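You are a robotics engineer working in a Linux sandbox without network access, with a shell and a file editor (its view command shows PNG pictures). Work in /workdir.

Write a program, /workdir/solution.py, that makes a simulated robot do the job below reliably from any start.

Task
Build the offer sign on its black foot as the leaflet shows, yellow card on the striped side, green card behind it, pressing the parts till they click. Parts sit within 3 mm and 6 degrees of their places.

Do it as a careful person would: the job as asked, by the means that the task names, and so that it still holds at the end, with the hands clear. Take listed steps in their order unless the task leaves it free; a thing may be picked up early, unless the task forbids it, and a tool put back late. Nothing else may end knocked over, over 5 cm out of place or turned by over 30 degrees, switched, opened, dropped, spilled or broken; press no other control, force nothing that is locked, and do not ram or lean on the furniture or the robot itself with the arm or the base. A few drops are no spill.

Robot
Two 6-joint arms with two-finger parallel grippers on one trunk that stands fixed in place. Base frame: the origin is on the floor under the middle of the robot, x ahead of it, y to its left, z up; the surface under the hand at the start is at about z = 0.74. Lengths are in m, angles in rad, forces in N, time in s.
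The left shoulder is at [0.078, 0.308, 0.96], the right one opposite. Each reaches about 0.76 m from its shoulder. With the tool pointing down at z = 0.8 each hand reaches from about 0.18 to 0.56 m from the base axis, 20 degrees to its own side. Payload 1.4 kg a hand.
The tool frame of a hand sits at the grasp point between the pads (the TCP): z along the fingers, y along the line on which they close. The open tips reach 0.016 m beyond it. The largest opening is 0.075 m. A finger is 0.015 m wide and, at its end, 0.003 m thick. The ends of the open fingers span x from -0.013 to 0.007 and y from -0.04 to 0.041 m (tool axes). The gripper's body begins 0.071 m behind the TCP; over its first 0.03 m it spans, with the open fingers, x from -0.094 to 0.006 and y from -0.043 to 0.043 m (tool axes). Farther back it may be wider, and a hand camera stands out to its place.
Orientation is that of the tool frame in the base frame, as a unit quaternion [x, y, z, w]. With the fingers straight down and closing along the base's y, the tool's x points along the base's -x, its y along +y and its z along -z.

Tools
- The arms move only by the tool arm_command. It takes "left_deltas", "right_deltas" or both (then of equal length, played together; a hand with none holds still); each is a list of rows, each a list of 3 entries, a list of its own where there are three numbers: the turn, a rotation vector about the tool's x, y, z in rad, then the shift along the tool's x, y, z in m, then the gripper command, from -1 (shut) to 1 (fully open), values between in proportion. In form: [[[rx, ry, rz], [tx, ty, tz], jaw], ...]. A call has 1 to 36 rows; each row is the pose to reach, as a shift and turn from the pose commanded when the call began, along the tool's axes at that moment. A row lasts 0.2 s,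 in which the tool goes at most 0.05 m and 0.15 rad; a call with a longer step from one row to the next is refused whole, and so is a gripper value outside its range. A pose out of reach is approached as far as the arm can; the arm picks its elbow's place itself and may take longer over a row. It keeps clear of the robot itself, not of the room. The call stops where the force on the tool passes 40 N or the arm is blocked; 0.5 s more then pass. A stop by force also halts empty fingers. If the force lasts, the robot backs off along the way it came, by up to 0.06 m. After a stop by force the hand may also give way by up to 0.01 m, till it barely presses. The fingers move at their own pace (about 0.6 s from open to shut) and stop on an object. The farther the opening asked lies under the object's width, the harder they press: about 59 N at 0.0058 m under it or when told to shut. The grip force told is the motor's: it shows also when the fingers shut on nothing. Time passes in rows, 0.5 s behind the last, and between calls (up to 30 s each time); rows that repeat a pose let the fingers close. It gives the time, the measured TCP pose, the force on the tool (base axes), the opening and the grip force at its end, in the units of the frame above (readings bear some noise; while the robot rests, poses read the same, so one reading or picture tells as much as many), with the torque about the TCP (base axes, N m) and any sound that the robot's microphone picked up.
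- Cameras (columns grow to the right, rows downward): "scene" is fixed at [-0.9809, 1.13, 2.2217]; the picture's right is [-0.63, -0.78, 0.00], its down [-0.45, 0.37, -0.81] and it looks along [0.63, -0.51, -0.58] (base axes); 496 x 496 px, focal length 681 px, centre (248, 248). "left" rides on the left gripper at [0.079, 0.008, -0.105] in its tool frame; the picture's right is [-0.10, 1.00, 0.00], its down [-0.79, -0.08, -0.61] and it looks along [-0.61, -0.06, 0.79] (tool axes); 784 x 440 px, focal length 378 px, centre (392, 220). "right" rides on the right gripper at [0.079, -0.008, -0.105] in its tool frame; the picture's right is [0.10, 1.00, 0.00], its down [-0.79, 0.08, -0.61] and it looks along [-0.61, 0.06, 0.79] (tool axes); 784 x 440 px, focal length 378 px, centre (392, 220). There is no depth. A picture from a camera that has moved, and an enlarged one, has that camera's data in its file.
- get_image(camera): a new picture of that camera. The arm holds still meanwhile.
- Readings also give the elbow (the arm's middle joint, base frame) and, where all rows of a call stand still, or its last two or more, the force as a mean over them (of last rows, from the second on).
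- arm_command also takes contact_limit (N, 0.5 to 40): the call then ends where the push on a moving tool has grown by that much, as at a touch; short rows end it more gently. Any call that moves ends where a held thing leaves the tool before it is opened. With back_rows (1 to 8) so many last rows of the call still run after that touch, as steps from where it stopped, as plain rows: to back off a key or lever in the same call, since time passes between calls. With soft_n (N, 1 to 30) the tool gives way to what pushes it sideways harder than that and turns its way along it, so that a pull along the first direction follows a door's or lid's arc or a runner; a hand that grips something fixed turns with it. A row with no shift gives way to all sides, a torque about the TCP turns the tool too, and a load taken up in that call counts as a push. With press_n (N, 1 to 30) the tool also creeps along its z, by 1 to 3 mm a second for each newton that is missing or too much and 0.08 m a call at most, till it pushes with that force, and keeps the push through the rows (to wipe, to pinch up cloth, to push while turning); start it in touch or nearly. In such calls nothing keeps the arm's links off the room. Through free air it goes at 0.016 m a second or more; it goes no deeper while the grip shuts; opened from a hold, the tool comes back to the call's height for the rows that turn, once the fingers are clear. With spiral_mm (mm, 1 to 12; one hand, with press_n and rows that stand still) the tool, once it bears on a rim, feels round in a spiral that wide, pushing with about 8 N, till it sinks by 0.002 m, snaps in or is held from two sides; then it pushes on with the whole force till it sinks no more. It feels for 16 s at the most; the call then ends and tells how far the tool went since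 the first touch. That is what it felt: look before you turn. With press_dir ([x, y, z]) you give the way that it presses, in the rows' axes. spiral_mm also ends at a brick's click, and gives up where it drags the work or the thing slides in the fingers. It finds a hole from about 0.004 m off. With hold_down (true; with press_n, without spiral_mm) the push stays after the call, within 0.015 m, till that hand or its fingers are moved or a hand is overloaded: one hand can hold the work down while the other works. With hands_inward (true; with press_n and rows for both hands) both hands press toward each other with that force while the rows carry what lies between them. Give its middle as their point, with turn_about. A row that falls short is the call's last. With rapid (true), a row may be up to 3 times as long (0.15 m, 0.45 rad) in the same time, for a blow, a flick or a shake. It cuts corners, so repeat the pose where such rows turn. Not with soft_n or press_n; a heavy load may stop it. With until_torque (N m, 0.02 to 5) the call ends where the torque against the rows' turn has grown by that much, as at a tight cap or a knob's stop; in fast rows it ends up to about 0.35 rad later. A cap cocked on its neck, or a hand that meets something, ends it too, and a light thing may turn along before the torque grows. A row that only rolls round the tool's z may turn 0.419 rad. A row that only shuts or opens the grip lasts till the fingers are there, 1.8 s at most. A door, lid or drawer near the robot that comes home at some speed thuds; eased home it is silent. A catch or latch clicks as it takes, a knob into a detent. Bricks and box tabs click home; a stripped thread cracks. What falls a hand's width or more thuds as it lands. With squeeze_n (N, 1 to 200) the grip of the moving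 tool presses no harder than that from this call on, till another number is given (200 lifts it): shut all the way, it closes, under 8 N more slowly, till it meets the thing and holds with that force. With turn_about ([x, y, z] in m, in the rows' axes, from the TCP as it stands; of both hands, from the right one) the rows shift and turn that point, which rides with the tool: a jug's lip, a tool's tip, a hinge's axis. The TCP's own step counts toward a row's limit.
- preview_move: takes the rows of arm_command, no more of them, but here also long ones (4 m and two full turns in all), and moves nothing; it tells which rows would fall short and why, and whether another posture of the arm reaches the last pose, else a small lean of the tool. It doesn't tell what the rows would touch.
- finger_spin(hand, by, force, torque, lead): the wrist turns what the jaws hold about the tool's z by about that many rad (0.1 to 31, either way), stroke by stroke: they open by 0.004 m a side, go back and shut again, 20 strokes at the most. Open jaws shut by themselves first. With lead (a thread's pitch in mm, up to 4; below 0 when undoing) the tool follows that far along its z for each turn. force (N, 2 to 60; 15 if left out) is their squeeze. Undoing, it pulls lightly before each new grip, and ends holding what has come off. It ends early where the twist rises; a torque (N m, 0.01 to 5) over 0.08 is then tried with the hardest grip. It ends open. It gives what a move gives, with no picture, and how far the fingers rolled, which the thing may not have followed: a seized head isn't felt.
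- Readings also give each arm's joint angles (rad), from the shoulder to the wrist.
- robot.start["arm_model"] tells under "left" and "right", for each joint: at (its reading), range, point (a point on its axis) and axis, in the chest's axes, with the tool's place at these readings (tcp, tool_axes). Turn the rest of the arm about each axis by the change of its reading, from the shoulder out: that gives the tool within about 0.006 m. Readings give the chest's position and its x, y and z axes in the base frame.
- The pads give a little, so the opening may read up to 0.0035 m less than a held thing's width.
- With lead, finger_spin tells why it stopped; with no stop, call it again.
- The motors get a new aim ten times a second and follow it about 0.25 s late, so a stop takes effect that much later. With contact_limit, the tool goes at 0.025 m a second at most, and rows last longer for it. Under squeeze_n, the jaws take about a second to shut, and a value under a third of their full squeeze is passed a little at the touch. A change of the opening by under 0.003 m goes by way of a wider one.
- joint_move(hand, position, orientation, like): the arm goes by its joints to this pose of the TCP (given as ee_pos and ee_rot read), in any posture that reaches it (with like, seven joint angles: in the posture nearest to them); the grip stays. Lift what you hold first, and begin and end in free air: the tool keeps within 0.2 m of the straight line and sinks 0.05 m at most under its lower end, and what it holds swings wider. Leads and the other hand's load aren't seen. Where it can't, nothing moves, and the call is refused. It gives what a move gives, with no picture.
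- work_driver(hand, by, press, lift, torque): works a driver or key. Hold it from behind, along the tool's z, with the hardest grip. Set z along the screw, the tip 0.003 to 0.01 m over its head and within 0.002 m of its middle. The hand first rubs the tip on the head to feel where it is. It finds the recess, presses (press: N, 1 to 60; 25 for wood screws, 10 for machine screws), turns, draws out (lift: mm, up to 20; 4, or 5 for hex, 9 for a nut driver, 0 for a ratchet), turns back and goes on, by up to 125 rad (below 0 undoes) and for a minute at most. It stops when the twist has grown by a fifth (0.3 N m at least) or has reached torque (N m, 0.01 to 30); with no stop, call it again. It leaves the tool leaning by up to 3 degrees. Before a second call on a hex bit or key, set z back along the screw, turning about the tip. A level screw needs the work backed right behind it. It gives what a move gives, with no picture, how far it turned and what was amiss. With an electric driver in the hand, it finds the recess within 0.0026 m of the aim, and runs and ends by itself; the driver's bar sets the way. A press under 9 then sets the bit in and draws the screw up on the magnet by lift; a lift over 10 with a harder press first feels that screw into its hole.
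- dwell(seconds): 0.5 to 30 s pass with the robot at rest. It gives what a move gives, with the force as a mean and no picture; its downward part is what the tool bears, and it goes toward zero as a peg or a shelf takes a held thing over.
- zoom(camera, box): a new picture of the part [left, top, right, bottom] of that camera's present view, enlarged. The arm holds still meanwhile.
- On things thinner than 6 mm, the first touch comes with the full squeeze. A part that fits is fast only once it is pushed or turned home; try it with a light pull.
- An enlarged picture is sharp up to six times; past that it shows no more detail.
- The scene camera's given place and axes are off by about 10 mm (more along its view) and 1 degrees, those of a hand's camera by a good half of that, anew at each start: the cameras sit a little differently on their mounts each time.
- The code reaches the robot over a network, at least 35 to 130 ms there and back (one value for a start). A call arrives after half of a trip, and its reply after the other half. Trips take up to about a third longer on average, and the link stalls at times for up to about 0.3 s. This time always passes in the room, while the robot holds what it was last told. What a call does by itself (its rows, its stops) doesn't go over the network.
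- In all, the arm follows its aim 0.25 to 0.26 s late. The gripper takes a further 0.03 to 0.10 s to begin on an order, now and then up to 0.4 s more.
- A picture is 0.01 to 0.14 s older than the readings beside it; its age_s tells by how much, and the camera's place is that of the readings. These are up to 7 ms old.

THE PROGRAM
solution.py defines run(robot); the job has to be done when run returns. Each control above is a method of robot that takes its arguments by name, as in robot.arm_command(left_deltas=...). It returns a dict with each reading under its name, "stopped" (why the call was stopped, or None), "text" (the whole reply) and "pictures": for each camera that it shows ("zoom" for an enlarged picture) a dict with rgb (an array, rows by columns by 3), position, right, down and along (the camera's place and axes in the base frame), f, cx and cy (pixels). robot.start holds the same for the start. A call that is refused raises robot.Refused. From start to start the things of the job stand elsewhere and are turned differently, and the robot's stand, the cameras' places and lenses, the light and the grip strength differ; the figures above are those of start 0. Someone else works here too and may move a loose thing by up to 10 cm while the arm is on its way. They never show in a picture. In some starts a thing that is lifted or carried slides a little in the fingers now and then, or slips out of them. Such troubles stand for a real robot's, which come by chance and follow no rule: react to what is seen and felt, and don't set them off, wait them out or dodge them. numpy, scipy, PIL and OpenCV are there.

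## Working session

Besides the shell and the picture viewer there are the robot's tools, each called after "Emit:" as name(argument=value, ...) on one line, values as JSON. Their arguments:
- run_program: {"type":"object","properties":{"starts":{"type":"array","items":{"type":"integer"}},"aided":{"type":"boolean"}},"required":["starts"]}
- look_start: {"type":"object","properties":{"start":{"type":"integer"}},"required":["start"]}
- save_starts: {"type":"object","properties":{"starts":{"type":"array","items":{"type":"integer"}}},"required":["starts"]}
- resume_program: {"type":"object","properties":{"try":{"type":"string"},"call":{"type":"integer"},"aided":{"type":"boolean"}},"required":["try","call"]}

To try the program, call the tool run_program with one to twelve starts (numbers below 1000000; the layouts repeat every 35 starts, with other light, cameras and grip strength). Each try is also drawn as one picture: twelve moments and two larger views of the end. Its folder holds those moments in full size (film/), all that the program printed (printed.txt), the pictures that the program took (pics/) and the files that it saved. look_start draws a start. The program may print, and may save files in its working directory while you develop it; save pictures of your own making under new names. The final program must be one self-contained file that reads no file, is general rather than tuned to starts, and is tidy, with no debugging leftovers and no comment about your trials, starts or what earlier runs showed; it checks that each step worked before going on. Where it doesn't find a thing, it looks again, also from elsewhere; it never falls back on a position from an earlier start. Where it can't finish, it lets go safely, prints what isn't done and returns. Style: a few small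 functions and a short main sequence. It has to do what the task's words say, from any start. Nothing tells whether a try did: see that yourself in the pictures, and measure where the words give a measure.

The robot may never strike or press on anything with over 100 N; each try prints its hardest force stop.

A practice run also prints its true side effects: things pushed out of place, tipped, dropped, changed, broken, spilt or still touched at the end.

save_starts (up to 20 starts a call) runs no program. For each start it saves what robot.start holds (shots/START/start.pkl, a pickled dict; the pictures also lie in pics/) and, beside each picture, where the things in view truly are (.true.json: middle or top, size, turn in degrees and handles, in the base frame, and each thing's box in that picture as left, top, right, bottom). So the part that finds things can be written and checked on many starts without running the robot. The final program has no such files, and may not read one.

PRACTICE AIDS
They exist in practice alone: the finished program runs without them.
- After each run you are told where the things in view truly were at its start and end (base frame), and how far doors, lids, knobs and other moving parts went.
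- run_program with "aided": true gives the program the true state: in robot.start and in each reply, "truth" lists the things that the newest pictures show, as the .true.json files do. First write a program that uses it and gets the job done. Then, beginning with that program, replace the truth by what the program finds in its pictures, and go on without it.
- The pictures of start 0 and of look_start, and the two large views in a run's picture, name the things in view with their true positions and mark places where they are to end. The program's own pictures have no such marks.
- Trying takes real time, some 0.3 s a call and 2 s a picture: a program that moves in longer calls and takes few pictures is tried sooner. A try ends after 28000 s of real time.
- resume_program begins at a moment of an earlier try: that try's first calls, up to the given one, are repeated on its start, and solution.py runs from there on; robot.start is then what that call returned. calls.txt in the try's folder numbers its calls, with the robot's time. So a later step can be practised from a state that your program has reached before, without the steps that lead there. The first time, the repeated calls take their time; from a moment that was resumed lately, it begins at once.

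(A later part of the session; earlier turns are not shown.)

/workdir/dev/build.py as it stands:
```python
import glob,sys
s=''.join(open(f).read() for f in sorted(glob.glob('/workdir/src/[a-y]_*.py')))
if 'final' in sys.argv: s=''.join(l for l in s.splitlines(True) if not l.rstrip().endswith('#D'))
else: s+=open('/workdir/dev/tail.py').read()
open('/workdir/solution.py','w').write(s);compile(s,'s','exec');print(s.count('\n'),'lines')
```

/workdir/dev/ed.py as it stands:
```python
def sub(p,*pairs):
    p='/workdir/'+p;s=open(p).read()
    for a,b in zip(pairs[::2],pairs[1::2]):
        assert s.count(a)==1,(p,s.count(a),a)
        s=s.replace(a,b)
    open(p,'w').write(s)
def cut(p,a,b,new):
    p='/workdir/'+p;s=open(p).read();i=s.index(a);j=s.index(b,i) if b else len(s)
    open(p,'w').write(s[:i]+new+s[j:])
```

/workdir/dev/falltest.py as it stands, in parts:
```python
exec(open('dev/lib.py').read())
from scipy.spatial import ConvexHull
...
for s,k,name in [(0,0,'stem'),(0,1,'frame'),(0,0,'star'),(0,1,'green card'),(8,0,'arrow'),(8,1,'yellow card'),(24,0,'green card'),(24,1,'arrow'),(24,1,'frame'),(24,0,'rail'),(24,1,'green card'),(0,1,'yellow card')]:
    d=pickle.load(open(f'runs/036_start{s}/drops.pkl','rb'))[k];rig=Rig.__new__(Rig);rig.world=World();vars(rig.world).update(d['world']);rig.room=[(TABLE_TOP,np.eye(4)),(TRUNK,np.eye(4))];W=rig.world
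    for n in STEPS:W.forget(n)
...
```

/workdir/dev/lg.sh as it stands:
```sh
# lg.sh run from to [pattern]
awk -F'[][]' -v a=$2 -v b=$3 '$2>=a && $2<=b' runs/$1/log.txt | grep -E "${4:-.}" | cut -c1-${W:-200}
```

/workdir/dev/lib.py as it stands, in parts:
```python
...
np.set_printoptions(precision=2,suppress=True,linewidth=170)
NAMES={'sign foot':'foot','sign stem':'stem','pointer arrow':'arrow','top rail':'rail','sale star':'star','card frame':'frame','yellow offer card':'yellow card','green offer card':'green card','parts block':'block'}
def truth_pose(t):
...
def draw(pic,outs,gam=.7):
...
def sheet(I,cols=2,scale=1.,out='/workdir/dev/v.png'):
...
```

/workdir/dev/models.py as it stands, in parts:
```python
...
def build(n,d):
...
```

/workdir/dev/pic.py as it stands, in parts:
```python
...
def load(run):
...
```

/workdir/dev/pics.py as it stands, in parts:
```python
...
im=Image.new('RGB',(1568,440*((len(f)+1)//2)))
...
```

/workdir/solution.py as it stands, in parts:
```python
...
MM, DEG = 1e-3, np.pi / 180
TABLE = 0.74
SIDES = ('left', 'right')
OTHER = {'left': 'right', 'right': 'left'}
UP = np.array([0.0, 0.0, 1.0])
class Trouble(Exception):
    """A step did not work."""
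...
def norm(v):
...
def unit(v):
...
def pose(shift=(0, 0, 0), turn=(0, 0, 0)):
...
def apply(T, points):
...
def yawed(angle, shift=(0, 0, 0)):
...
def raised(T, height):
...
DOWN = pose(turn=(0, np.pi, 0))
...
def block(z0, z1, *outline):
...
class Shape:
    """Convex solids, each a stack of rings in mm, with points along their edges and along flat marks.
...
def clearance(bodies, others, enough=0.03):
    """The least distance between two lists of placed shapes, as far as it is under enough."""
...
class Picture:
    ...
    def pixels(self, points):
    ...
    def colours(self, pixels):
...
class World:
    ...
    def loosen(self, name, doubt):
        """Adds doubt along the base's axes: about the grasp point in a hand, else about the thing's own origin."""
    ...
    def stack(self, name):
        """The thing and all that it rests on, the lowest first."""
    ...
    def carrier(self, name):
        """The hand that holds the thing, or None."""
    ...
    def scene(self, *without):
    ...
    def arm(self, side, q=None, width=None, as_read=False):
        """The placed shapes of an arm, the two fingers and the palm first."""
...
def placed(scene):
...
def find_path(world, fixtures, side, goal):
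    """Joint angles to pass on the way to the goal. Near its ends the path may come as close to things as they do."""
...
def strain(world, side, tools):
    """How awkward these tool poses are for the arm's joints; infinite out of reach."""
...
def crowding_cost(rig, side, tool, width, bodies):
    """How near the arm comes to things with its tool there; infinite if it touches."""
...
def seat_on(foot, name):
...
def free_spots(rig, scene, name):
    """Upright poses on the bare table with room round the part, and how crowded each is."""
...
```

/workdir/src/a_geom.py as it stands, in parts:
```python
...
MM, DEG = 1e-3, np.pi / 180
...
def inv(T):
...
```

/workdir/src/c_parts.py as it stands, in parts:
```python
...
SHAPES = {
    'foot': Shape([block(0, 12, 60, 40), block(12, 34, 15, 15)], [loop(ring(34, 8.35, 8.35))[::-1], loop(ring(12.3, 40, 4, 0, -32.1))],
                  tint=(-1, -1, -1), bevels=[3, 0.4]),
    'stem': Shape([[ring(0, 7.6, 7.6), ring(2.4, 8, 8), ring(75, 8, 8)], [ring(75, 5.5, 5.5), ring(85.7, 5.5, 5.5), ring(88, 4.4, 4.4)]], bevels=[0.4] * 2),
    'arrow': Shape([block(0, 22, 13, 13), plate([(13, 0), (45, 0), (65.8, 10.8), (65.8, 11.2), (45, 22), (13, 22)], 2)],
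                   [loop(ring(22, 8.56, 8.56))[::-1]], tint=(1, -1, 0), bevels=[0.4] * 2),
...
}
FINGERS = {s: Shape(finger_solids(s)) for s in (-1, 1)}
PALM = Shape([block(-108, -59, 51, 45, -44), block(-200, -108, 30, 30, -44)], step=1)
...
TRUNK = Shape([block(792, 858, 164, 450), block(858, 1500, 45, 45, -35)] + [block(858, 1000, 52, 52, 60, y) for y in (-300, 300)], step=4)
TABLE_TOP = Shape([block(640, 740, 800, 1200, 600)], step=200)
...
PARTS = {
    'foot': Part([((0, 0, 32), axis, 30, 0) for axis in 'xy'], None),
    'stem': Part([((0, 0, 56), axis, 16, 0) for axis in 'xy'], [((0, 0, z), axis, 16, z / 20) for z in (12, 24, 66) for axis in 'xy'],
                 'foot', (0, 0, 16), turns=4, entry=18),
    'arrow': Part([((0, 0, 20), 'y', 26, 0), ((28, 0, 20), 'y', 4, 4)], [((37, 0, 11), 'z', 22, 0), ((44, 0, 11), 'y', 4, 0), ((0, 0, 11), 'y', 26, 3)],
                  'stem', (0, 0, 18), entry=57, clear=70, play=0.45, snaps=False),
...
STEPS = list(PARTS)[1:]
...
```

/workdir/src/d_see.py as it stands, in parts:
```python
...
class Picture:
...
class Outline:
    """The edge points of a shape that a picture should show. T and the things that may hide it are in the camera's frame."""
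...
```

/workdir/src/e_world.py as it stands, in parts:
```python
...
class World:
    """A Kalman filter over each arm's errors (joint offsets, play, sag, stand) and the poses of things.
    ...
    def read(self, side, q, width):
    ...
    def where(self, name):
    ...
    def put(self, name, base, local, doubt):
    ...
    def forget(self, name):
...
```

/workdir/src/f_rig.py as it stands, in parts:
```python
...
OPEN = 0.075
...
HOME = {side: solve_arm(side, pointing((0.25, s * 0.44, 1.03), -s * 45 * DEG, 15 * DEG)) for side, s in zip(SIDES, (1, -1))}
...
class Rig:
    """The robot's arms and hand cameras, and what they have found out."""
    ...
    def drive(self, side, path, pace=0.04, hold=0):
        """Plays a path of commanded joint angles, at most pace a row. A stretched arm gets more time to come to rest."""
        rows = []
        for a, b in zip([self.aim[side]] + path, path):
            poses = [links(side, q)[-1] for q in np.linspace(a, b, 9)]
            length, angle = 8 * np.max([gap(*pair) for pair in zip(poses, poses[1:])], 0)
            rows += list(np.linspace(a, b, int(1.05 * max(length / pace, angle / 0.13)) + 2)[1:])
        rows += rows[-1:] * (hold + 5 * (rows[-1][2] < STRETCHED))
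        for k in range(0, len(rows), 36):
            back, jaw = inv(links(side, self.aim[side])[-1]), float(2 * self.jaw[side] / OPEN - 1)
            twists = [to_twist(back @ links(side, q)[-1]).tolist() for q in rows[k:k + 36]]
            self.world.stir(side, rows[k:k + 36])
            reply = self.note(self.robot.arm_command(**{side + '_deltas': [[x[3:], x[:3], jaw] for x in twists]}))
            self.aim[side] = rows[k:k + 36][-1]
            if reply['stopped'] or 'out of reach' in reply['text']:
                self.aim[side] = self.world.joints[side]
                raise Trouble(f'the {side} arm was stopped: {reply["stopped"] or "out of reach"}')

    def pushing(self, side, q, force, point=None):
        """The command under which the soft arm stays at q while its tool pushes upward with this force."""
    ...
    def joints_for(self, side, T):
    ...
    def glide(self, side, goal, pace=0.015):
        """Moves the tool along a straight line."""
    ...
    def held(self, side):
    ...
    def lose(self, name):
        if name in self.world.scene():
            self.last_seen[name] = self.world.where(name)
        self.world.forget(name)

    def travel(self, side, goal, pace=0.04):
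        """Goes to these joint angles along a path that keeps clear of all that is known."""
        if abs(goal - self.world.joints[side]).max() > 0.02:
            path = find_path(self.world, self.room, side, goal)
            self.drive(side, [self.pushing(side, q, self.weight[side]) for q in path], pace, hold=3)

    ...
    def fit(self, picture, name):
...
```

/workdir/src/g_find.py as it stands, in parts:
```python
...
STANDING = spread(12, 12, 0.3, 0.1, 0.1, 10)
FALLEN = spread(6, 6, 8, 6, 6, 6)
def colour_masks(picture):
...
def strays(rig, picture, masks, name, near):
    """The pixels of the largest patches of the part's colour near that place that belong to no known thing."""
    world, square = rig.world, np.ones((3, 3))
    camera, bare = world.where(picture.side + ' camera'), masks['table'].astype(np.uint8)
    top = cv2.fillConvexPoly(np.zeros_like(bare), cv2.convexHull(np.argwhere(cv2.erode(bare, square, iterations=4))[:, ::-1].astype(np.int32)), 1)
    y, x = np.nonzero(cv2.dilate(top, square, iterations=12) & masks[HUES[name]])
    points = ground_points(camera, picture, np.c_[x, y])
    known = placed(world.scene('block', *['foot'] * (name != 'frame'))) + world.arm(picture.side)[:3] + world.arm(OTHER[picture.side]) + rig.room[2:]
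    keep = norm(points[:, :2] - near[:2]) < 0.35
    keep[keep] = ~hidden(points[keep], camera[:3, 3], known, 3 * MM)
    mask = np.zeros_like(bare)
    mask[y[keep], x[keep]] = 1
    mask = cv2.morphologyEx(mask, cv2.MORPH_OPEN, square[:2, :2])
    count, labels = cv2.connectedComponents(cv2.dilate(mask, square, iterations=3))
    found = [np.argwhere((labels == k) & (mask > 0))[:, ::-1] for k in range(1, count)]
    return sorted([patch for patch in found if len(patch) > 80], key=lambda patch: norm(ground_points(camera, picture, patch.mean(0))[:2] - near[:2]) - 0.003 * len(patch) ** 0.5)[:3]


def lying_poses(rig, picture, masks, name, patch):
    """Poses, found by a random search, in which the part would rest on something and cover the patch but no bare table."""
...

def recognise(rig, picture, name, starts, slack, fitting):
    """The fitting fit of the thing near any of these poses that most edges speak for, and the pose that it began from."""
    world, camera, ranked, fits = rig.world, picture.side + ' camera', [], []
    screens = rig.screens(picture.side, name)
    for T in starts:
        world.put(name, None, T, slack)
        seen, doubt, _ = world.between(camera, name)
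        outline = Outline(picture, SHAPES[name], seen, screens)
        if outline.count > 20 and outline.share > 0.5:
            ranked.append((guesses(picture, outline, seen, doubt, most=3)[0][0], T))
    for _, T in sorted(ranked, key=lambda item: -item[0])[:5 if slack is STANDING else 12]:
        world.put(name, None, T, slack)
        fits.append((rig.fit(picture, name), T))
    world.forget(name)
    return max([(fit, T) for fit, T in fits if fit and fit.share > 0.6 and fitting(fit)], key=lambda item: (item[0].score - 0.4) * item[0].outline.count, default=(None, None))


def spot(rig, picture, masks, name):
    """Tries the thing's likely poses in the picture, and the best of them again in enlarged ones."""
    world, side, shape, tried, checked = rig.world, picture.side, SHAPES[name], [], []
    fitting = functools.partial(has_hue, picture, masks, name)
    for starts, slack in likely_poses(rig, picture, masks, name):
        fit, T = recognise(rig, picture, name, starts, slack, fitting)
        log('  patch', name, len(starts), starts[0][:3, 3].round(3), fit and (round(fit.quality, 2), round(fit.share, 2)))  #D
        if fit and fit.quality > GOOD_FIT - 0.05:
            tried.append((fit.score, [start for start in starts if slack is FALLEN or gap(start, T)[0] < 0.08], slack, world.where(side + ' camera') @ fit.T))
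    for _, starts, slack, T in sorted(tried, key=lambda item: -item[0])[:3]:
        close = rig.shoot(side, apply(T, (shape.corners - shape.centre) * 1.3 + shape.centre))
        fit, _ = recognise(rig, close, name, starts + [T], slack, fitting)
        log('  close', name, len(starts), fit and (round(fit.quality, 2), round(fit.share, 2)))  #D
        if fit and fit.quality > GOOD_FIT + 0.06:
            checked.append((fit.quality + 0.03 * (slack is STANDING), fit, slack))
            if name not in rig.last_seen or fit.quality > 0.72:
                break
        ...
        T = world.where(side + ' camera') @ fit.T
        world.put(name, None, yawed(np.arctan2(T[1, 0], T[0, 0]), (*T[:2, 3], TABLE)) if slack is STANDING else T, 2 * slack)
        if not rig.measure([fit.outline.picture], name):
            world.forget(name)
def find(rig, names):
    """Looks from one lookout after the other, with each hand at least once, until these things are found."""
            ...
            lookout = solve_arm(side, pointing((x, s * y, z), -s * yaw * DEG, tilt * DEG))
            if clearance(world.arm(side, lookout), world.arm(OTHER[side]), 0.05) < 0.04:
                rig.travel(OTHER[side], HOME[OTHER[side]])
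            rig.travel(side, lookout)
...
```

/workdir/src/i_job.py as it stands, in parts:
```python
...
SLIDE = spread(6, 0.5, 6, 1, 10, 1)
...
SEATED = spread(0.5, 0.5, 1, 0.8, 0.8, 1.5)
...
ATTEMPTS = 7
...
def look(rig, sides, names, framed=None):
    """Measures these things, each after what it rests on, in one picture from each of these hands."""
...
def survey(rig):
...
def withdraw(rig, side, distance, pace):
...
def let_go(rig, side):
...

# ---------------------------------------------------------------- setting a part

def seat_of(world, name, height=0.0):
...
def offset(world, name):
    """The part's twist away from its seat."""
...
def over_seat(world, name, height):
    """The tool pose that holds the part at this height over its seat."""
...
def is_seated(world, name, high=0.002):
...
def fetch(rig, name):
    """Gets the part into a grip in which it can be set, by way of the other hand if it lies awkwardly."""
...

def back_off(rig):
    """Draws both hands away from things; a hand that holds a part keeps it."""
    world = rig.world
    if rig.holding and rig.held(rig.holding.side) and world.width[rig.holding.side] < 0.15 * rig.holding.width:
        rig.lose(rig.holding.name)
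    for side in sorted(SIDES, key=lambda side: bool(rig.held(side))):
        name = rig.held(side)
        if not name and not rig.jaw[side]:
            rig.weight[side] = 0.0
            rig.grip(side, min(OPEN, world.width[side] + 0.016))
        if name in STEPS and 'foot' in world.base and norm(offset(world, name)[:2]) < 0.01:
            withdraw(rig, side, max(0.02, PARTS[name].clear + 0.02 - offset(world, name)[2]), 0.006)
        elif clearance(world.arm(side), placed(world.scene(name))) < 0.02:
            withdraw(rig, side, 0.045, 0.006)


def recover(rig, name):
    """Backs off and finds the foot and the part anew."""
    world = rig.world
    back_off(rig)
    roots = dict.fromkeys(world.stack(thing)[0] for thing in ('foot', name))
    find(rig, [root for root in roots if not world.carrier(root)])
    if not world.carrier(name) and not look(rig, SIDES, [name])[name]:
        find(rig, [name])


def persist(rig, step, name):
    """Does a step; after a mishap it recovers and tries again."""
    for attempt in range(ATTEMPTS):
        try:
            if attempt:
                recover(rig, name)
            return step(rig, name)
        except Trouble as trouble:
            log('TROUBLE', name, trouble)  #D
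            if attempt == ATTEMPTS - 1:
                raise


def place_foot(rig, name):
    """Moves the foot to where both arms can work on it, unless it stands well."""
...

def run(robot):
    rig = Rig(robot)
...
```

```bash
cd /workdir && cat > dev/ft2.py <<'E'
exec(open('dev/lib.py').read())
log=show=lambda *a:None
I=[]
for s,k,name in [(8,1,'yellow card'),(0,1,'green card'),(0,0,'yellow card')]:
    d=pickle.load(open(f'runs/036_start{s}/drops.pkl','rb'))[k];rig=Rig.__new__(Rig);rig.world=World();vars(rig.world).update(d['world']);rig.room=[(TABLE_TOP,np.eye(4)),(TRUNK,np.eye(4))];W=rig.world
    for n in STEPS:W.forget(n)
    p=Picture(d['side'],d['full']);m=colour_masks(p);t=d['truth'][name];c=np.array(t['centre']);cam=W.where(p.side+' camera')
    patch=strays(rig,p,m,name,c)[0]
    starts=lying_poses(rig,p,m,name,patch);z=Picture(d['side'],d['zooms'][name])
    for T in starts[:3]:
        W.put(name,None,T,FALLEN);fit=rig.fit(z,name);o=Outline(z,SHAPES[name],inv(cam)@T,[])
        print(name,round(np.arccos(T[2,2])/DEG),t['tilt'],fit and (round(fit.quality,2),round(fit.share,2)))
        I.append(np.ascontiguousarray(draw(z,[o,fit.outline])[::-1,::-1]))
sheet(I,3,0.65)
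E
python3 dev/ft2.py
```

```text
yellow card 86 73 (np.float64(0.54), 1.0)
yellow card 85 73 (np.float64(0.31), 0.96)
yellow card 87 73 (np.float64(0.35), 0.97)
green card 72 78 (np.float64(0.27), 1.0)
green card 79 78 (np.float64(0.32), 1.0)
green card 81 78 (np.float64(0.39), 1.0)
yellow card 97 66 NoneTraceback (most recent call last):
  File "/workdir/dev/ft2.py", line 13, in <module>
    I.append(np.ascontiguousarray(draw(z,[o,fit.outline])[::-1,::-1]))
                                            ^^^^^^^^^^^
AttributeError: 'NoneType' object has no attribute 'outline'
```

View /workdir/dev/v.png

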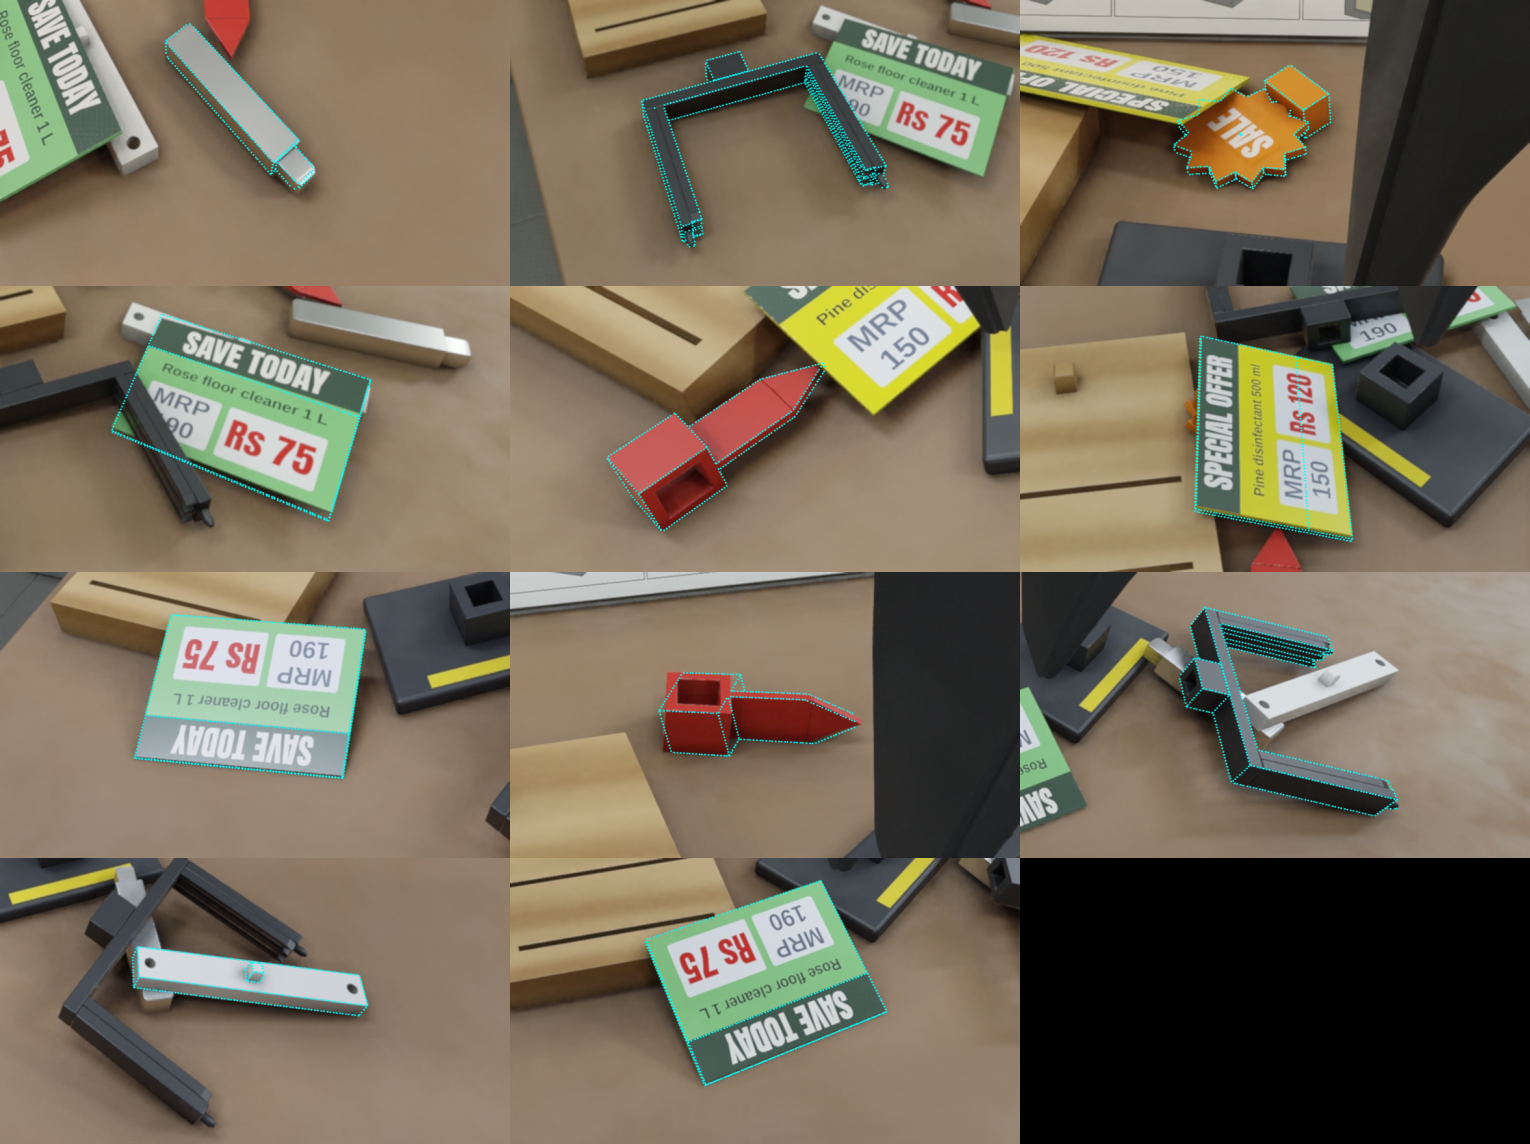

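```bash
cd /workdir && sed -i "s/,(0,0,'yellow card')//" dev/ft2.py && python3 dev/ft2.py >/dev/null
```

```text
(no output)
```

View /workdir/dev/v.png

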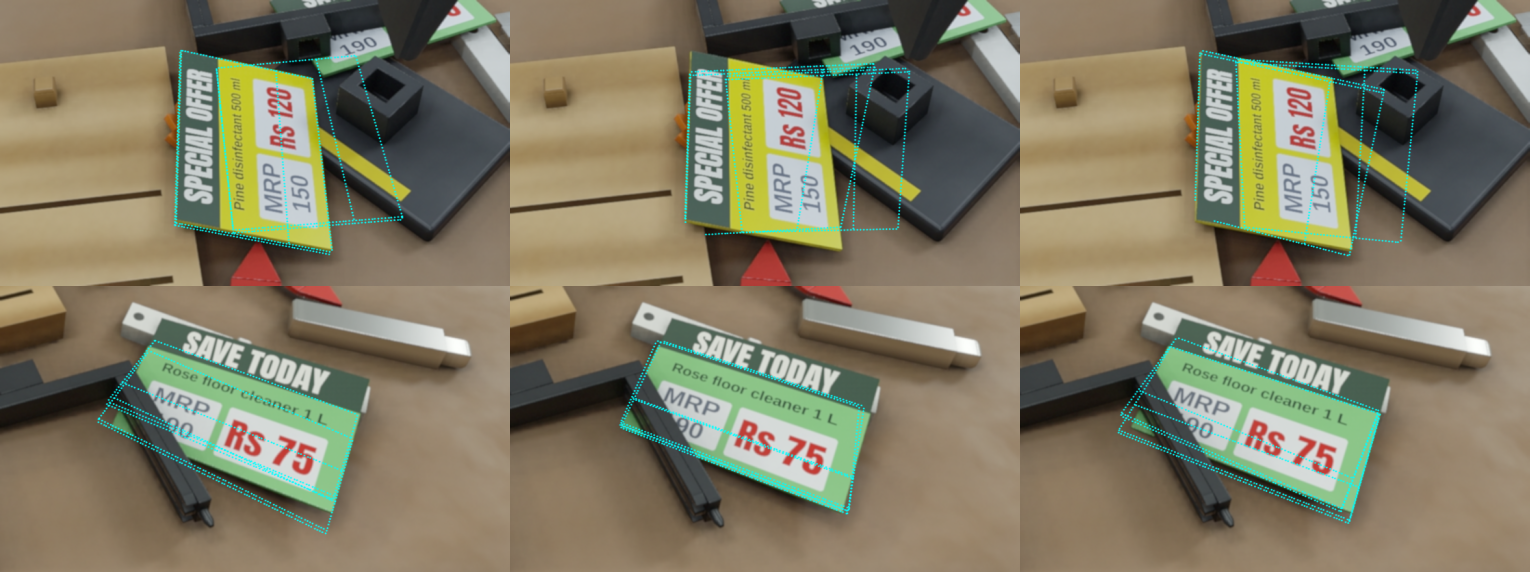

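```bash
cd /workdir && PYTHONPATH=dev:$PYTHONPATH python3 - <<'E'
from ed import *
sub('src/c_parts.py',"FINGERS = {s:","STRIPE = Shape([block(12, 12.3, 40, 4, 0, -32.1)])\nFINGERS = {s:")
sub('src/g_find.py',
'''    keep = norm(points[:, :2] - near[:2]) < 0.35
''','''    known += [(STRIPE, T) for thing, T in world.scene().items() if thing == 'foot']
    keep = norm(points[:, :2] - near[:2]) < 0.35
''',
'''def recognise(''','''def arrow_upside_down(fit):
    """The arrow's shape is the same either way up, but only its front bears a label."""
    facing = unit(inv(fit.T)[:3, 3])[1]
    x, z = np.mgrid[22:42, 8:15]
    green = fit.outline.picture.colours(fit.outline.picture.pixels(apply(fit.T, np.dstack([x, 0 * x, z]) * MM)))[..., 1]
    log('  label', round(facing, 2), round(np.log(green + 10).std(), 2), round(fit.share, 2))  #D
    return fit.share > 0.9 and abs(facing) > 0.3 and (np.log(green + 10).std() > 0.2) == (facing > 0)


def recognise(''',
'''        world.put(name, None, yawed(np.arctan2(T[1, 0], T[0, 0]), (*T[:2, 3], TABLE)) if slack is STANDING else T, 2 * slack)
''','''        if slack is STANDING:
            T = yawed(np.arctan2(T[1, 0], T[0, 0]), (*T[:2, 3], TABLE))
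        if name == 'arrow' and name in rig.last_seen and arrow_upside_down(fit):
            T = T @ pose(2 * shape.centre * UP, (np.pi, 0, 0))
        world.put(name, None, T, 2 * slack)
''',
'''            if clearance(world.arm(side, lookout), world.arm(OTHER[side]), 0.05) < 0.04:
''','''            if clearance(world.arm(side, lookout), placed(world.scene()) + rig.obstacles()) < 0.015:
                continue
            if clearance(world.arm(side, lookout), world.arm(OTHER[side]), 0.05) < 0.04:
''')
sub('src/f_rig.py',
'''        if name in self.world.scene():
            self.last_seen[name] = self.world.where(name)
        self.world.forget(name)
''','''        self.last_seen.update({thing: T for thing, T in self.world.scene().items() if name in self.world.stack(thing)})
        self.world.forget(name)

    def obstacles(self):
        """The room, and the sign and the block at their last known places while they are being looked for."""
        lost = [root for root in ('foot', 'block') if root not in self.world.base]
        return self.room + placed({name: T for name, T in self.last_seen.items() if self.world.stack(name)[0] in lost})
''',
"find_path(self.world, self.room, side, goal)","find_path(self.world, self.obstacles(), side, goal)",
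'''                self.aim[side] = self.world.joints[side]
                raise''','''                self.aim[side] = self.world.joints[side]
                if 'left the tool' in reply['text']:
                    self.lose(self.held(side))
                raise''')
sub('src/i_job.py',
'''# ---------------------------------------------------------------- setting a part
''','''def set_aside(rig, name):
    """Lays the held part on the nearest free bit of table, upright if its grip allows."""
    world, side, grip = rig.world, rig.world.carrier(name), inv(rig.world.local[name])
    tool = grip if grip[2, 2] < -0.3 else DOWN
    lowest = min(apply(tool @ inv(grip), SHAPES[name].corners)[:, 2].min(), tool[2, 3] - 0.018)
    spots, costs = free_spots(rig, world.scene(), name)
    tools = spots @ raised(tool, 0.002 - lowest)
    costs = costs + strain(world, side, tools) + 10 * norm(tools[:, :2, 3] - world.where(side)[:2, 3])
    tool = next((tool for tool in tools[np.argsort(costs)] if crowding_cost(rig, side, tool, OPEN, placed(world.scene(name))) < 2), None)
    if tool is None:
        raise Trouble(f'no room to lay the {name} down')
    rig.axial[side] = False
    rig.travel(side, world.joints_for(side, raised(tool, 0.02)), 0.02)
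    rig.glide(side, tool, 0.004)
    rig.lose(name)
    let_go(rig, side)


# ---------------------------------------------------------------- setting a part
''')
cut('src/i_job.py','def back_off(','def place_foot(','''def back_off(rig):
    """Draws both hands away from things; a hand that still holds a part keeps it."""
    world = rig.world
    for side in sorted(SIDES, key=lambda side: bool(rig.held(side))):
        if rig.held(side) and world.width[side] < 0.15 * rig.holding.width:
            rig.lose(rig.held(side))
        name = rig.held(side)
        if not name and not rig.jaw[side]:
            rig.weight[side] = 0.0
            rig.grip(side, min(OPEN, world.width[side] + 0.016))
        if name in STEPS and 'foot' in world.base and norm(offset(world, name)[:2]) < 0.01:
            withdraw(rig, side, max(0.02, PARTS[name].clear + 0.02 - offset(world, name)[2]), 0.006)
        elif clearance(world.arm(side), placed(world.scene(name))) < 0.02:
            withdraw(rig, side, 0.045, 0.006)


def recover(rig, name):
    """Backs off and finds the foot and the part anew; a part that is not seen in the hand is given up and looked for."""
    world = rig.world
    back_off(rig)
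    if world.carrier(name):
        world.loosen(name, SLIDE)
        if not look(rig, SIDES, [name])[name]:
            set_aside(rig, name)
    roots = dict.fromkeys(world.stack(thing)[0] for thing in ('foot', name))
    find(rig, [root for root in roots if not world.carrier(root)])
    if not world.carrier(name) and not look(rig, SIDES, [name])[name]:
        find(rig, [name])


def persist(rig, step, name):
    """Does a step; after a mishap it recovers and tries again."""
    for attempt in range(ATTEMPTS):
        try:
            if attempt:
                recover(rig, name)
            return step(rig, name)
        except (Trouble, rig.robot.Refused) as trouble:
            log('TROUBLE', name, trouble)  #D
            if attempt == ATTEMPTS - 1:
                raise


''')
cut('src/i_job.py','def run(robot)',None,'''def stand_down(rig):
    """Lays down what is still held and takes both hands out of the way."""
    for side in SIDES:
        try:
            back_off(rig)
            if rig.held(side):
                set_aside(rig, rig.held(side))
            rig.travel(side, HOME[side])
        except (Trouble, rig.robot.Refused) as trouble:
            print(f'The {side} hand stays where it is: {trouble}.')


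def run(robot):
    rig, to_do = Rig(robot), list(STEPS)
    try:
        survey(rig)
        persist(rig, place_foot, 'foot')
        while to_do:
            persist(rig, add_part, to_do[0])
            del to_do[0]
        log('FINAL', look(rig, SIDES, STEPS), [name for name in STEPS if not is_seated(rig.world, name)])  #D
        print('The sign is built.')
    except (Trouble, robot.Refused) as trouble:
        print(f'Not set: {", ".join(to_do)} ({trouble}).')
    stand_down(rig)
''')
E
cat > dev/exp7.py <<'E'

def real_run(robot):
    rig = Rig(robot); world = rig.world
    survey(rig)
    rnd = np.random.default_rng([int(abs(robot.start['left_ee_pos'][0]) * 1e4), SEED])
    def get(rig, name):
        fetch(rig, name)
        if not look(rig, SIDES, [name])[name]: raise Trouble('not in hand')
    for name in WHICH:
        log('NOTE first', name)
        # a stand-in seat, so that grips are planned as in the job
        world.put('stem', 'foot', PARTS['stem'].seat, SEATED) if 0 else None
        try:
            persist(rig, get, name)
            for k in range(REPEAT):
                side = world.carrier(name); rig.axial[side] = False
                path = [world.joints[side]] + find_path(world, rig.room, side, world.joints_for(side, over_seat(world, name, PARTS[name].clear + 0.014)))
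                fine = np.vstack([np.linspace(a, b, int(abs(a - b).max() / 0.05) + 2) for a, b in zip(path, path[1:])])
                rig.drive(side, list(fine[1:2 + int((rnd.uniform(0.0, 0.7) if k == 0 else 0.9) * len(fine))]), 0.03)
                log('NOTE drop', name, world.where(name)[:3, 3])
                rig.grip(side, min(OPEN, world.width[side] + 0.035)); rig.grip(side, 0.0)
                first = [1]
                def again(rig, name):
                    if first: first.pop(); raise Trouble('dropped')
                    T = world.where(name); log('NOTE found', apply(T, SHAPES[name].centre), 'up', T[2, :3])
                    get(rig, name)
                persist(rig, again, name)
                log('NOTE GOT', name)
        except Trouble as t:
            log('NOTE GAVE UP', name, t)
            break
        set_aside(rig, name) if name == WHICH[-1] else None
        break
    stand_down(rig)

def seat_of(world, name, height=0.0):
    return raised(seat_on(world.where('foot'), name), height)
E
cat > dev/card.sh <<'E'
# card.sh seed repeat name
python3 dev/build.py; (echo "SEED, REPEAT, WHICH = $1, $2, ['$3']"; cat dev/exp7.py) >> solution.py
E
sh dev/card.sh 1 2 "green card"
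```

```text
1803 lines
```

Emit:
run_program(starts=[2,3,4,8])

```text
start 2: the program ran to its end; ended at 532 s after 295 calls; force stops 0; side effects: none; picture: runs/043_start2/film.png
truly, at the start (base frame, m): sign foot middle [0.509, -0.085, 0.757], turned -93.0 degrees; pointer arrow middle [0.36, 0.028, 0.751], turned 39.0 degrees; green offer card middle [0.447, 0.077, 0.782], turned -92.0 degrees; yellow offer card middle [0.492, 0.075, 0.782], turned -92.0 degrees; sign stem middle [0.425, -0.084, 0.784], turned -119.0 degrees; card frame middle [0.555, 0.073, 0.817], turned -92.0 degrees; top rail middle [0.331, -0.193, 0.75], turned 62.0 degrees; sale star middle [0.408, -0.191, 0.771], turned 133.0 degrees; parts block middle [0.505, 0.075, 0.758], turned -92.0 degrees
truly, at the end (base frame, m): sign foot middle [0.509, -0.085, 0.757], turned -93.0 degrees; pointer arrow middle [0.36, 0.028, 0.751], turned 39.0 degrees; green offer card middle [0.471, -0.084, 0.761], turned -94.0 degrees; yellow offer card middle [0.492, 0.075, 0.782], turned -92.0 degrees; sign stem middle [0.425, -0.084, 0.784], turned -119.0 degrees; card frame middle [0.555, 0.073, 0.817], turned -92.0 degrees; top rail middle [0.331, -0.193, 0.75], turned 62.0 degrees; sale star middle [0.408, -0.191, 0.771], turned 133.0 degrees; number two block middle [0.56, -0.444, 0.756], turned -85.0 degrees; number nine block middle [0.56, -0.507, 0.756], turned -94.0 degrees; number seven block middle [0.56, -0.57, 0.756], turned -99.0 degrees

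start 3: the program ran to its end; ended at 169 s after 85 calls; force stops 0; side effects: none; picture: runs/043_start3/film.png
truly, at the start (base frame, m): sign foot middle [0.471, -0.163, 0.757], turned -15.0 degrees; pointer arrow middle [0.345, -0.09, 0.751], turned 4.0 degrees; green offer card middle [0.43, 0.004, 0.782], turned -95.0 degrees; yellow offer card middle [0.474, 0.0, 0.782], turned -95.0 degrees; sign stem middle [0.344, -0.193, 0.784], turned -91.0 degrees; card frame middle [0.538, -0.006, 0.817], turned -95.0 degrees; top rail middle [0.514, -0.303, 0.75], turned 44.0 degrees; sale star middle [0.308, 0.053, 0.771], turned -124.0 degrees; parts block middle [0.488, -0.001, 0.758], turned -95.0 degrees; number two block middle [0.56, -0.494, 0.756], turned -85.0 degrees
truly, at the end (base frame, m): sign foot middle [0.471, -0.163, 0.757], turned -15.0 degrees; pointer arrow middle [0.345, -0.09, 0.751], turned 4.0 degrees; green offer card middle [0.434, -0.016, 0.765], turned -95.0 degrees; yellow offer card middle [0.475, 0.0, 0.782], turned -95.0 degrees; sign stem middle [0.344, -0.193, 0.784], turned -91.0 degrees; card frame middle [0.538, -0.006, 0.817], turned -95.0 degrees; top rail middle [0.514, -0.303, 0.75], turned 44.0 degrees; sale star middle [0.308, 0.053, 0.771], turned -124.0 degrees; number two block middle [0.56, -0.494, 0.756], turned -85.0 degrees; number nine block middle [0.56, -0.557, 0.756], turned -94.0 degrees

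start 4: the program ran to its end; ended at 461 s after 244 calls; force stops 0; side effects: none; picture: runs/043_start4/film.png
truly, at the start (base frame, m): sign foot middle [0.411, 0.039, 0.757], turned 87.0 degrees; pointer arrow middle [0.247, 0.187, 0.751], turned -45.0 degrees; green offer card middle [0.333, 0.227, 0.782], turned -90.0 degrees; yellow offer card middle [0.378, 0.227, 0.782], turned -90.0 degrees; sign stem middle [0.351, -0.082, 0.784], turned -122.0 degrees; card frame middle [0.442, 0.227, 0.817], turned -90.0 degrees; top rail middle [0.361, -0.177, 0.75], turned 124.0 degrees; sale star middle [0.301, 0.082, 0.771], turned -52.0 degrees; parts block middle [0.392, 0.227, 0.758], turned -90.0 degrees; offer sign leaflet middle [0.597, 0.057, 0.873], turned -93.0 degrees; number two block middle [0.51, -0.294, 0.756], turned -85.0 degrees; number nine block middle [0.51, -0.357, 0.756], turned -94.0 degrees
truly, at the end (base frame, m): sign foot middle [0.411, 0.039, 0.757], turned 87.0 degrees; pointer arrow middle [0.247, 0.187, 0.751], turned -45.0 degrees; green offer card middle [0.234, -0.043, 0.741], turned 75.0 degrees; yellow offer card middle [0.374, 0.227, 0.782], turned -90.0 degrees; sign stem middle [0.351, -0.082, 0.784], turned -122.0 degrees; card frame middle [0.442, 0.227, 0.817], turned -90.0 degrees; top rail middle [0.361, -0.177, 0.75], turned 124.0 degrees; sale star middle [0.301, 0.082, 0.771], turned -52.0 degrees; number seven block middle [0.51, -0.42, 0.756], turned -99.0 degrees; parts block middle [0.392, 0.227, 0.758], turned -90.0 degrees; number nine block middle [0.51, -0.357, 0.756], turned -94.0 degrees; number two block middle [0.51, -0.294, 0.756], turned -85.0 degrees; number one block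 middle [0.582, -0.42, 0.756], turned -83.0 degrees; number six block middle [0.582, -0.357, 0.756], turned -94.0 degrees

start 8: the program ran to its end; ended at 283 s after 154 calls; force stops 0; side effects: none; picture: runs/043_start8/film.png
truly, at the start (base frame, m): sign foot middle [0.45, -0.014, 0.757], turned -152.0 degrees; pointer arrow middle [0.299, 0.029, 0.751], turned 27.0 degrees; green offer card middle [0.393, 0.166, 0.782], turned -99.0 degrees; yellow offer card middle [0.437, 0.159, 0.782], turned -99.0 degrees; sign stem middle [0.491, -0.138, 0.784], turned -124.0 degrees; card frame middle [0.5, 0.149, 0.817], turned -99.0 degrees; top rail middle [0.354, -0.152, 0.75], turned -176.0 degrees; sale star middle [0.313, 0.239, 0.771], turned 29.0 degrees; number nine block middle [0.51, -0.407, 0.756], turned -94.0 degrees; number seven block middle [0.51, -0.47, 0.756], turned -99.0 degrees; offer sign leaflet middle [0.696, -0.068, 0.873], turned -103.0 degrees; number eight block middle [0.654, -0.344, 0.756], turned -91.0 degrees; number one block middle [0.582, -0.47, 0.756], turned -83.0 degrees; parts block middle [0.45, 0.157, 0.758], turned -99.0 degrees
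truly, at the end (base frame, m): sign foot middle [0.45, -0.014, 0.757], turned -152.0 degrees; pointer arrow middle [0.299, 0.029, 0.751], turned 27.0 degrees; green offer card middle [0.257, 0.152, 0.741], turned -120.0 degrees; yellow offer card middle [0.437, 0.161, 0.782], turned -100.0 degrees; sign stem middle [0.491, -0.138, 0.784], turned -124.0 degrees; card frame middle [0.499, 0.15, 0.817], turned -100.0 degrees; top rail middle [0.354, -0.152, 0.75], turned -176.0 degrees; sale star middle [0.313, 0.239, 0.771], turned 29.0 degrees; number nine block middle [0.51, -0.407, 0.756], turned -94.0 degrees; number seven block middle [0.51, -0.47, 0.756], turned -99.0 degrees; number two block middle [0.51, -0.344, 0.756], turned -85.0 degrees; number six block middle [0.582, -0.407, 0.756], turned -94.0 degrees; number one block middle [0.582, -0.47, 0.756], turned -83.0 degrees; number three block middle [0.582, -0.344, 0.756], turned -91.0 degrees; parts block middle [0.45, 0.158, 0.758], turned -100.0 degrees
```

```bash
cd /workdir && python3 dev/sum.py 4 | cut -c1-330
```

```text
043_start2 
   <17 NOTE first green card> | green@17 10.4l65 ~green@26 
   <34 NOTE drop green card [0.472 0.043 0.861]> 
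   <35 None ['heard: thud']> 
   <36 TROUBLE green card dropped> 
   <70 NOTE found [0.48  0.048 0.8  ] up [0.002 0.249 0.969]> | green@70 10.0r50 
   <90 NOTE GOT green card> 
   <91 NOTE drop green card [ 0.505 -0.086  0.948]> 
   <92 None ['heard: thud']> 
   <93 TROUBLE green card dropped> 
   <127 TROUBLE green card could not find the foot> 
   <160 TROUBLE green card could not find the foot> 
   <193 TROUBLE green card could not find the foot> 
   <226 TROUBLE green card could not find the foot> 
   <260 TROUBLE green card could not find the foot> 
   <293 TROUBLE green card could not find the foot> 
   <293 NOTE GAVE UP green card could not find the foot> | 295 calls cpu 204
043_start3 
   <16 NOTE first green card> | green@16 1.6r30 ~green@22 
   <33 NOTE drop green card [ 0.438 -0.01   0.837]> 
   <35 TROUBLE green card dropped> 
   <45 NOTE found [ 0.444 -0.017  0.765] up [0.006 1.    0.001]> 
   <45 TROUBLE green card no way to take hold of the green card> 
   <53 NOTE found [ 0.442 -0.019  0.764] up [-0.006 -1.     0.   ]> 
   <53 TROUBLE green card no way to take hold of the green card> 
   <60 NOTE found [ 0.44  -0.019  0.765] up [-0.005 -1.    -0.002]> 
   <60 TROUBLE green card no way to take hold of the green card> 
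   <67 NOTE found [ 0.439 -0.02   0.765] up [ 0.006  1.    -0.001]> 
   <67 TROUBLE green card no way to take hold of the green card> 
   <75 NOTE found [ 0.438 -0.02   0.765] up [ 0.004  1.    -0.003]> 
   <75 TROUBLE green card no way to take hold of the green card> ~green@83 
   <83 NOTE found [ 0.438 -0.023  0.765] up [ 0.005  1.    -0.001]> 
   <83 TROUBLE green card no way to take hold of the green card> 
   <83 NOTE GAVE UP green card no way to take hold of the green card> | 85 calls cpu 122
043_start4 
   <16 NOTE first green card> | green@16 3.0r40 
   <33 NOTE drop green card [0.373 0.167 0.866]> 
   <34 None ['heard: thud']> 
   <35 TROUBLE green card dropped> 
   <50 NOTE found [0.397 0.135 0.778] up [ 0.721  0.693 -0.007]> | green@50 5.5l120 
   <64 NOTE meeting 3.7 [ 0.413 -0.153  0.977]> | green@66 0.9r35 
   <85 NOTE GOT green card> 
   <87 NOTE drop green card [0.415 0.011 0.956]> 
   <88 None ['heard: thud']> 
   <89 TROUBLE green card dropped> 
   <98 NOTE found [ 0.441 -0.065  0.748] up [-0.008 -0.984 -0.179]> | green@98 21.7l93 
   <111 TROUBLE green card the fingers missed the green card> 
   <123 NOTE found [ 0.434 -0.053  0.749] up [-0.008 -0.978 -0.208]> | green@123 22.5l83 
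   <135 TROUBLE green card the fingers missed the green card> 
   <147 NOTE found [ 0.428 -0.051  0.755] up [-0.036 -0.979 -0.201]> | green@147 20.7l83 ~green@158 
   <162 TROUBLE green card the left arm is up against something> ~green@173 
   <173 NOTE found [ 0.428 -0.05   0.755] up [-0.036 -0.979 -0.199]> | green@173 22.5l83 
   <190 TROUBLE green card the fingers missed the green card> 
   <202 NOTE found [ 0.43  -0.022  0.756] up [0.024 1.    0.014]> | green@202 12.7l-87 
   <219 NOTE meeting 4.7 [ 0.332 -0.09   0.902]> | green@221 1.8r35 
   <238 NOTE GOT green card> | 244 calls cpu 112
043_start8 
   <25 NOTE first green card> | green@25 1.9r35 
   <48 NOTE drop green card [0.406 0.122 0.864]> 
   <49 None ['heard: thud']> 
   <50 TROUBLE green card dropped> 
   <59 NOTE found [0.404 0.065 0.775] up [0.661 0.75  0.002]> | green@59 4.0l120 
   <76 NOTE meeting 2.8 [ 0.38  -0.126  1.001]> tight0.8@76 | green@78 0.1r35 
   <94 NOTE GOT green card> 
   <95 NOTE drop green card [ 0.441 -0.021  0.954]> 
   <96 None ['heard: thud']> 
   <97 TROUBLE green card dropped> 
   <106 NOTE found [ 0.396 -0.133  0.753] up [0.153 0.984 0.09 ]> | green@106 15.0l-97 
   <119 NOTE meeting 7.1 [0.376 0.162 0.945]> | green@121 1.2r30 tight6.0@122 
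   <122 TROUBLE green card no free way for the right arm> 
   <129 NOTE found [0.249 0.152 1.032] up [-0.164  0.986 -0.023]> 
   <129 NOTE meeting 7.4 [0.369 0.192 0.97 ]> | green@132 1.2r30 
   <148 NOTE GOT green card> | 154 calls cpu 96
```

```bash
cd /workdir && W=150 sh dev/lg.sh 043_start4 96 112 'pinch|fit . f.... green|settle|gripped|STEP' | tail -22;  python3 dev/pics.py 043_start4 104-110; cp dev/v.png dev/v1.png; python3 dev/pics.py 043_start3 44-45; python3 -c "
from PIL import Image
a,b=Image.open('dev/v1.png'),Image.open('dev/v.png');im=Image.new('RGB',(1568,a.size[1]+b.size[1]));im.paste(a);im.paste(b,(0,a.size[1]));im.save('dev/v.png')"
```

```text
[98]     fit l f1636 green card q0.57 sh1.00 n435 su22 e1.60
[98]     fit r f1582 green card q0.59 sh0.90 n373 su17 e1.59
[98]     fit l f1636 green card q0.59 sh1.00 n439 su3 e1.60
[98]     fit r f1582 green card q0.60 sh0.90 n375 su29 e1.59
[98]   pinch left 7 40 15.8 48.3
[98]   pinch left 8 39 17.0 21.7
[98] STEP green card 21.7 left [ 0.024 -0.017  0.036] 93
[103]     settle [-0.48 -2.93  2.18] 0.37
[104]     settle [-1.56  0.82 -4.09] 0.28
[105]     settle [ 0.27 -0.43  0.22] 0.21
[107]     settle [-1.44 -2.64  2.1 ] 0.23
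[108]     settle [-0.4  -0.74 -0.2 ] 0.24
[109]     settle [-0.44 -0.94  0.13] 0.2
[110]     settle [0.21 0.26 0.73] 0.32
[111] gripped green card 0.0
[106, 109]
[44, 45]
```

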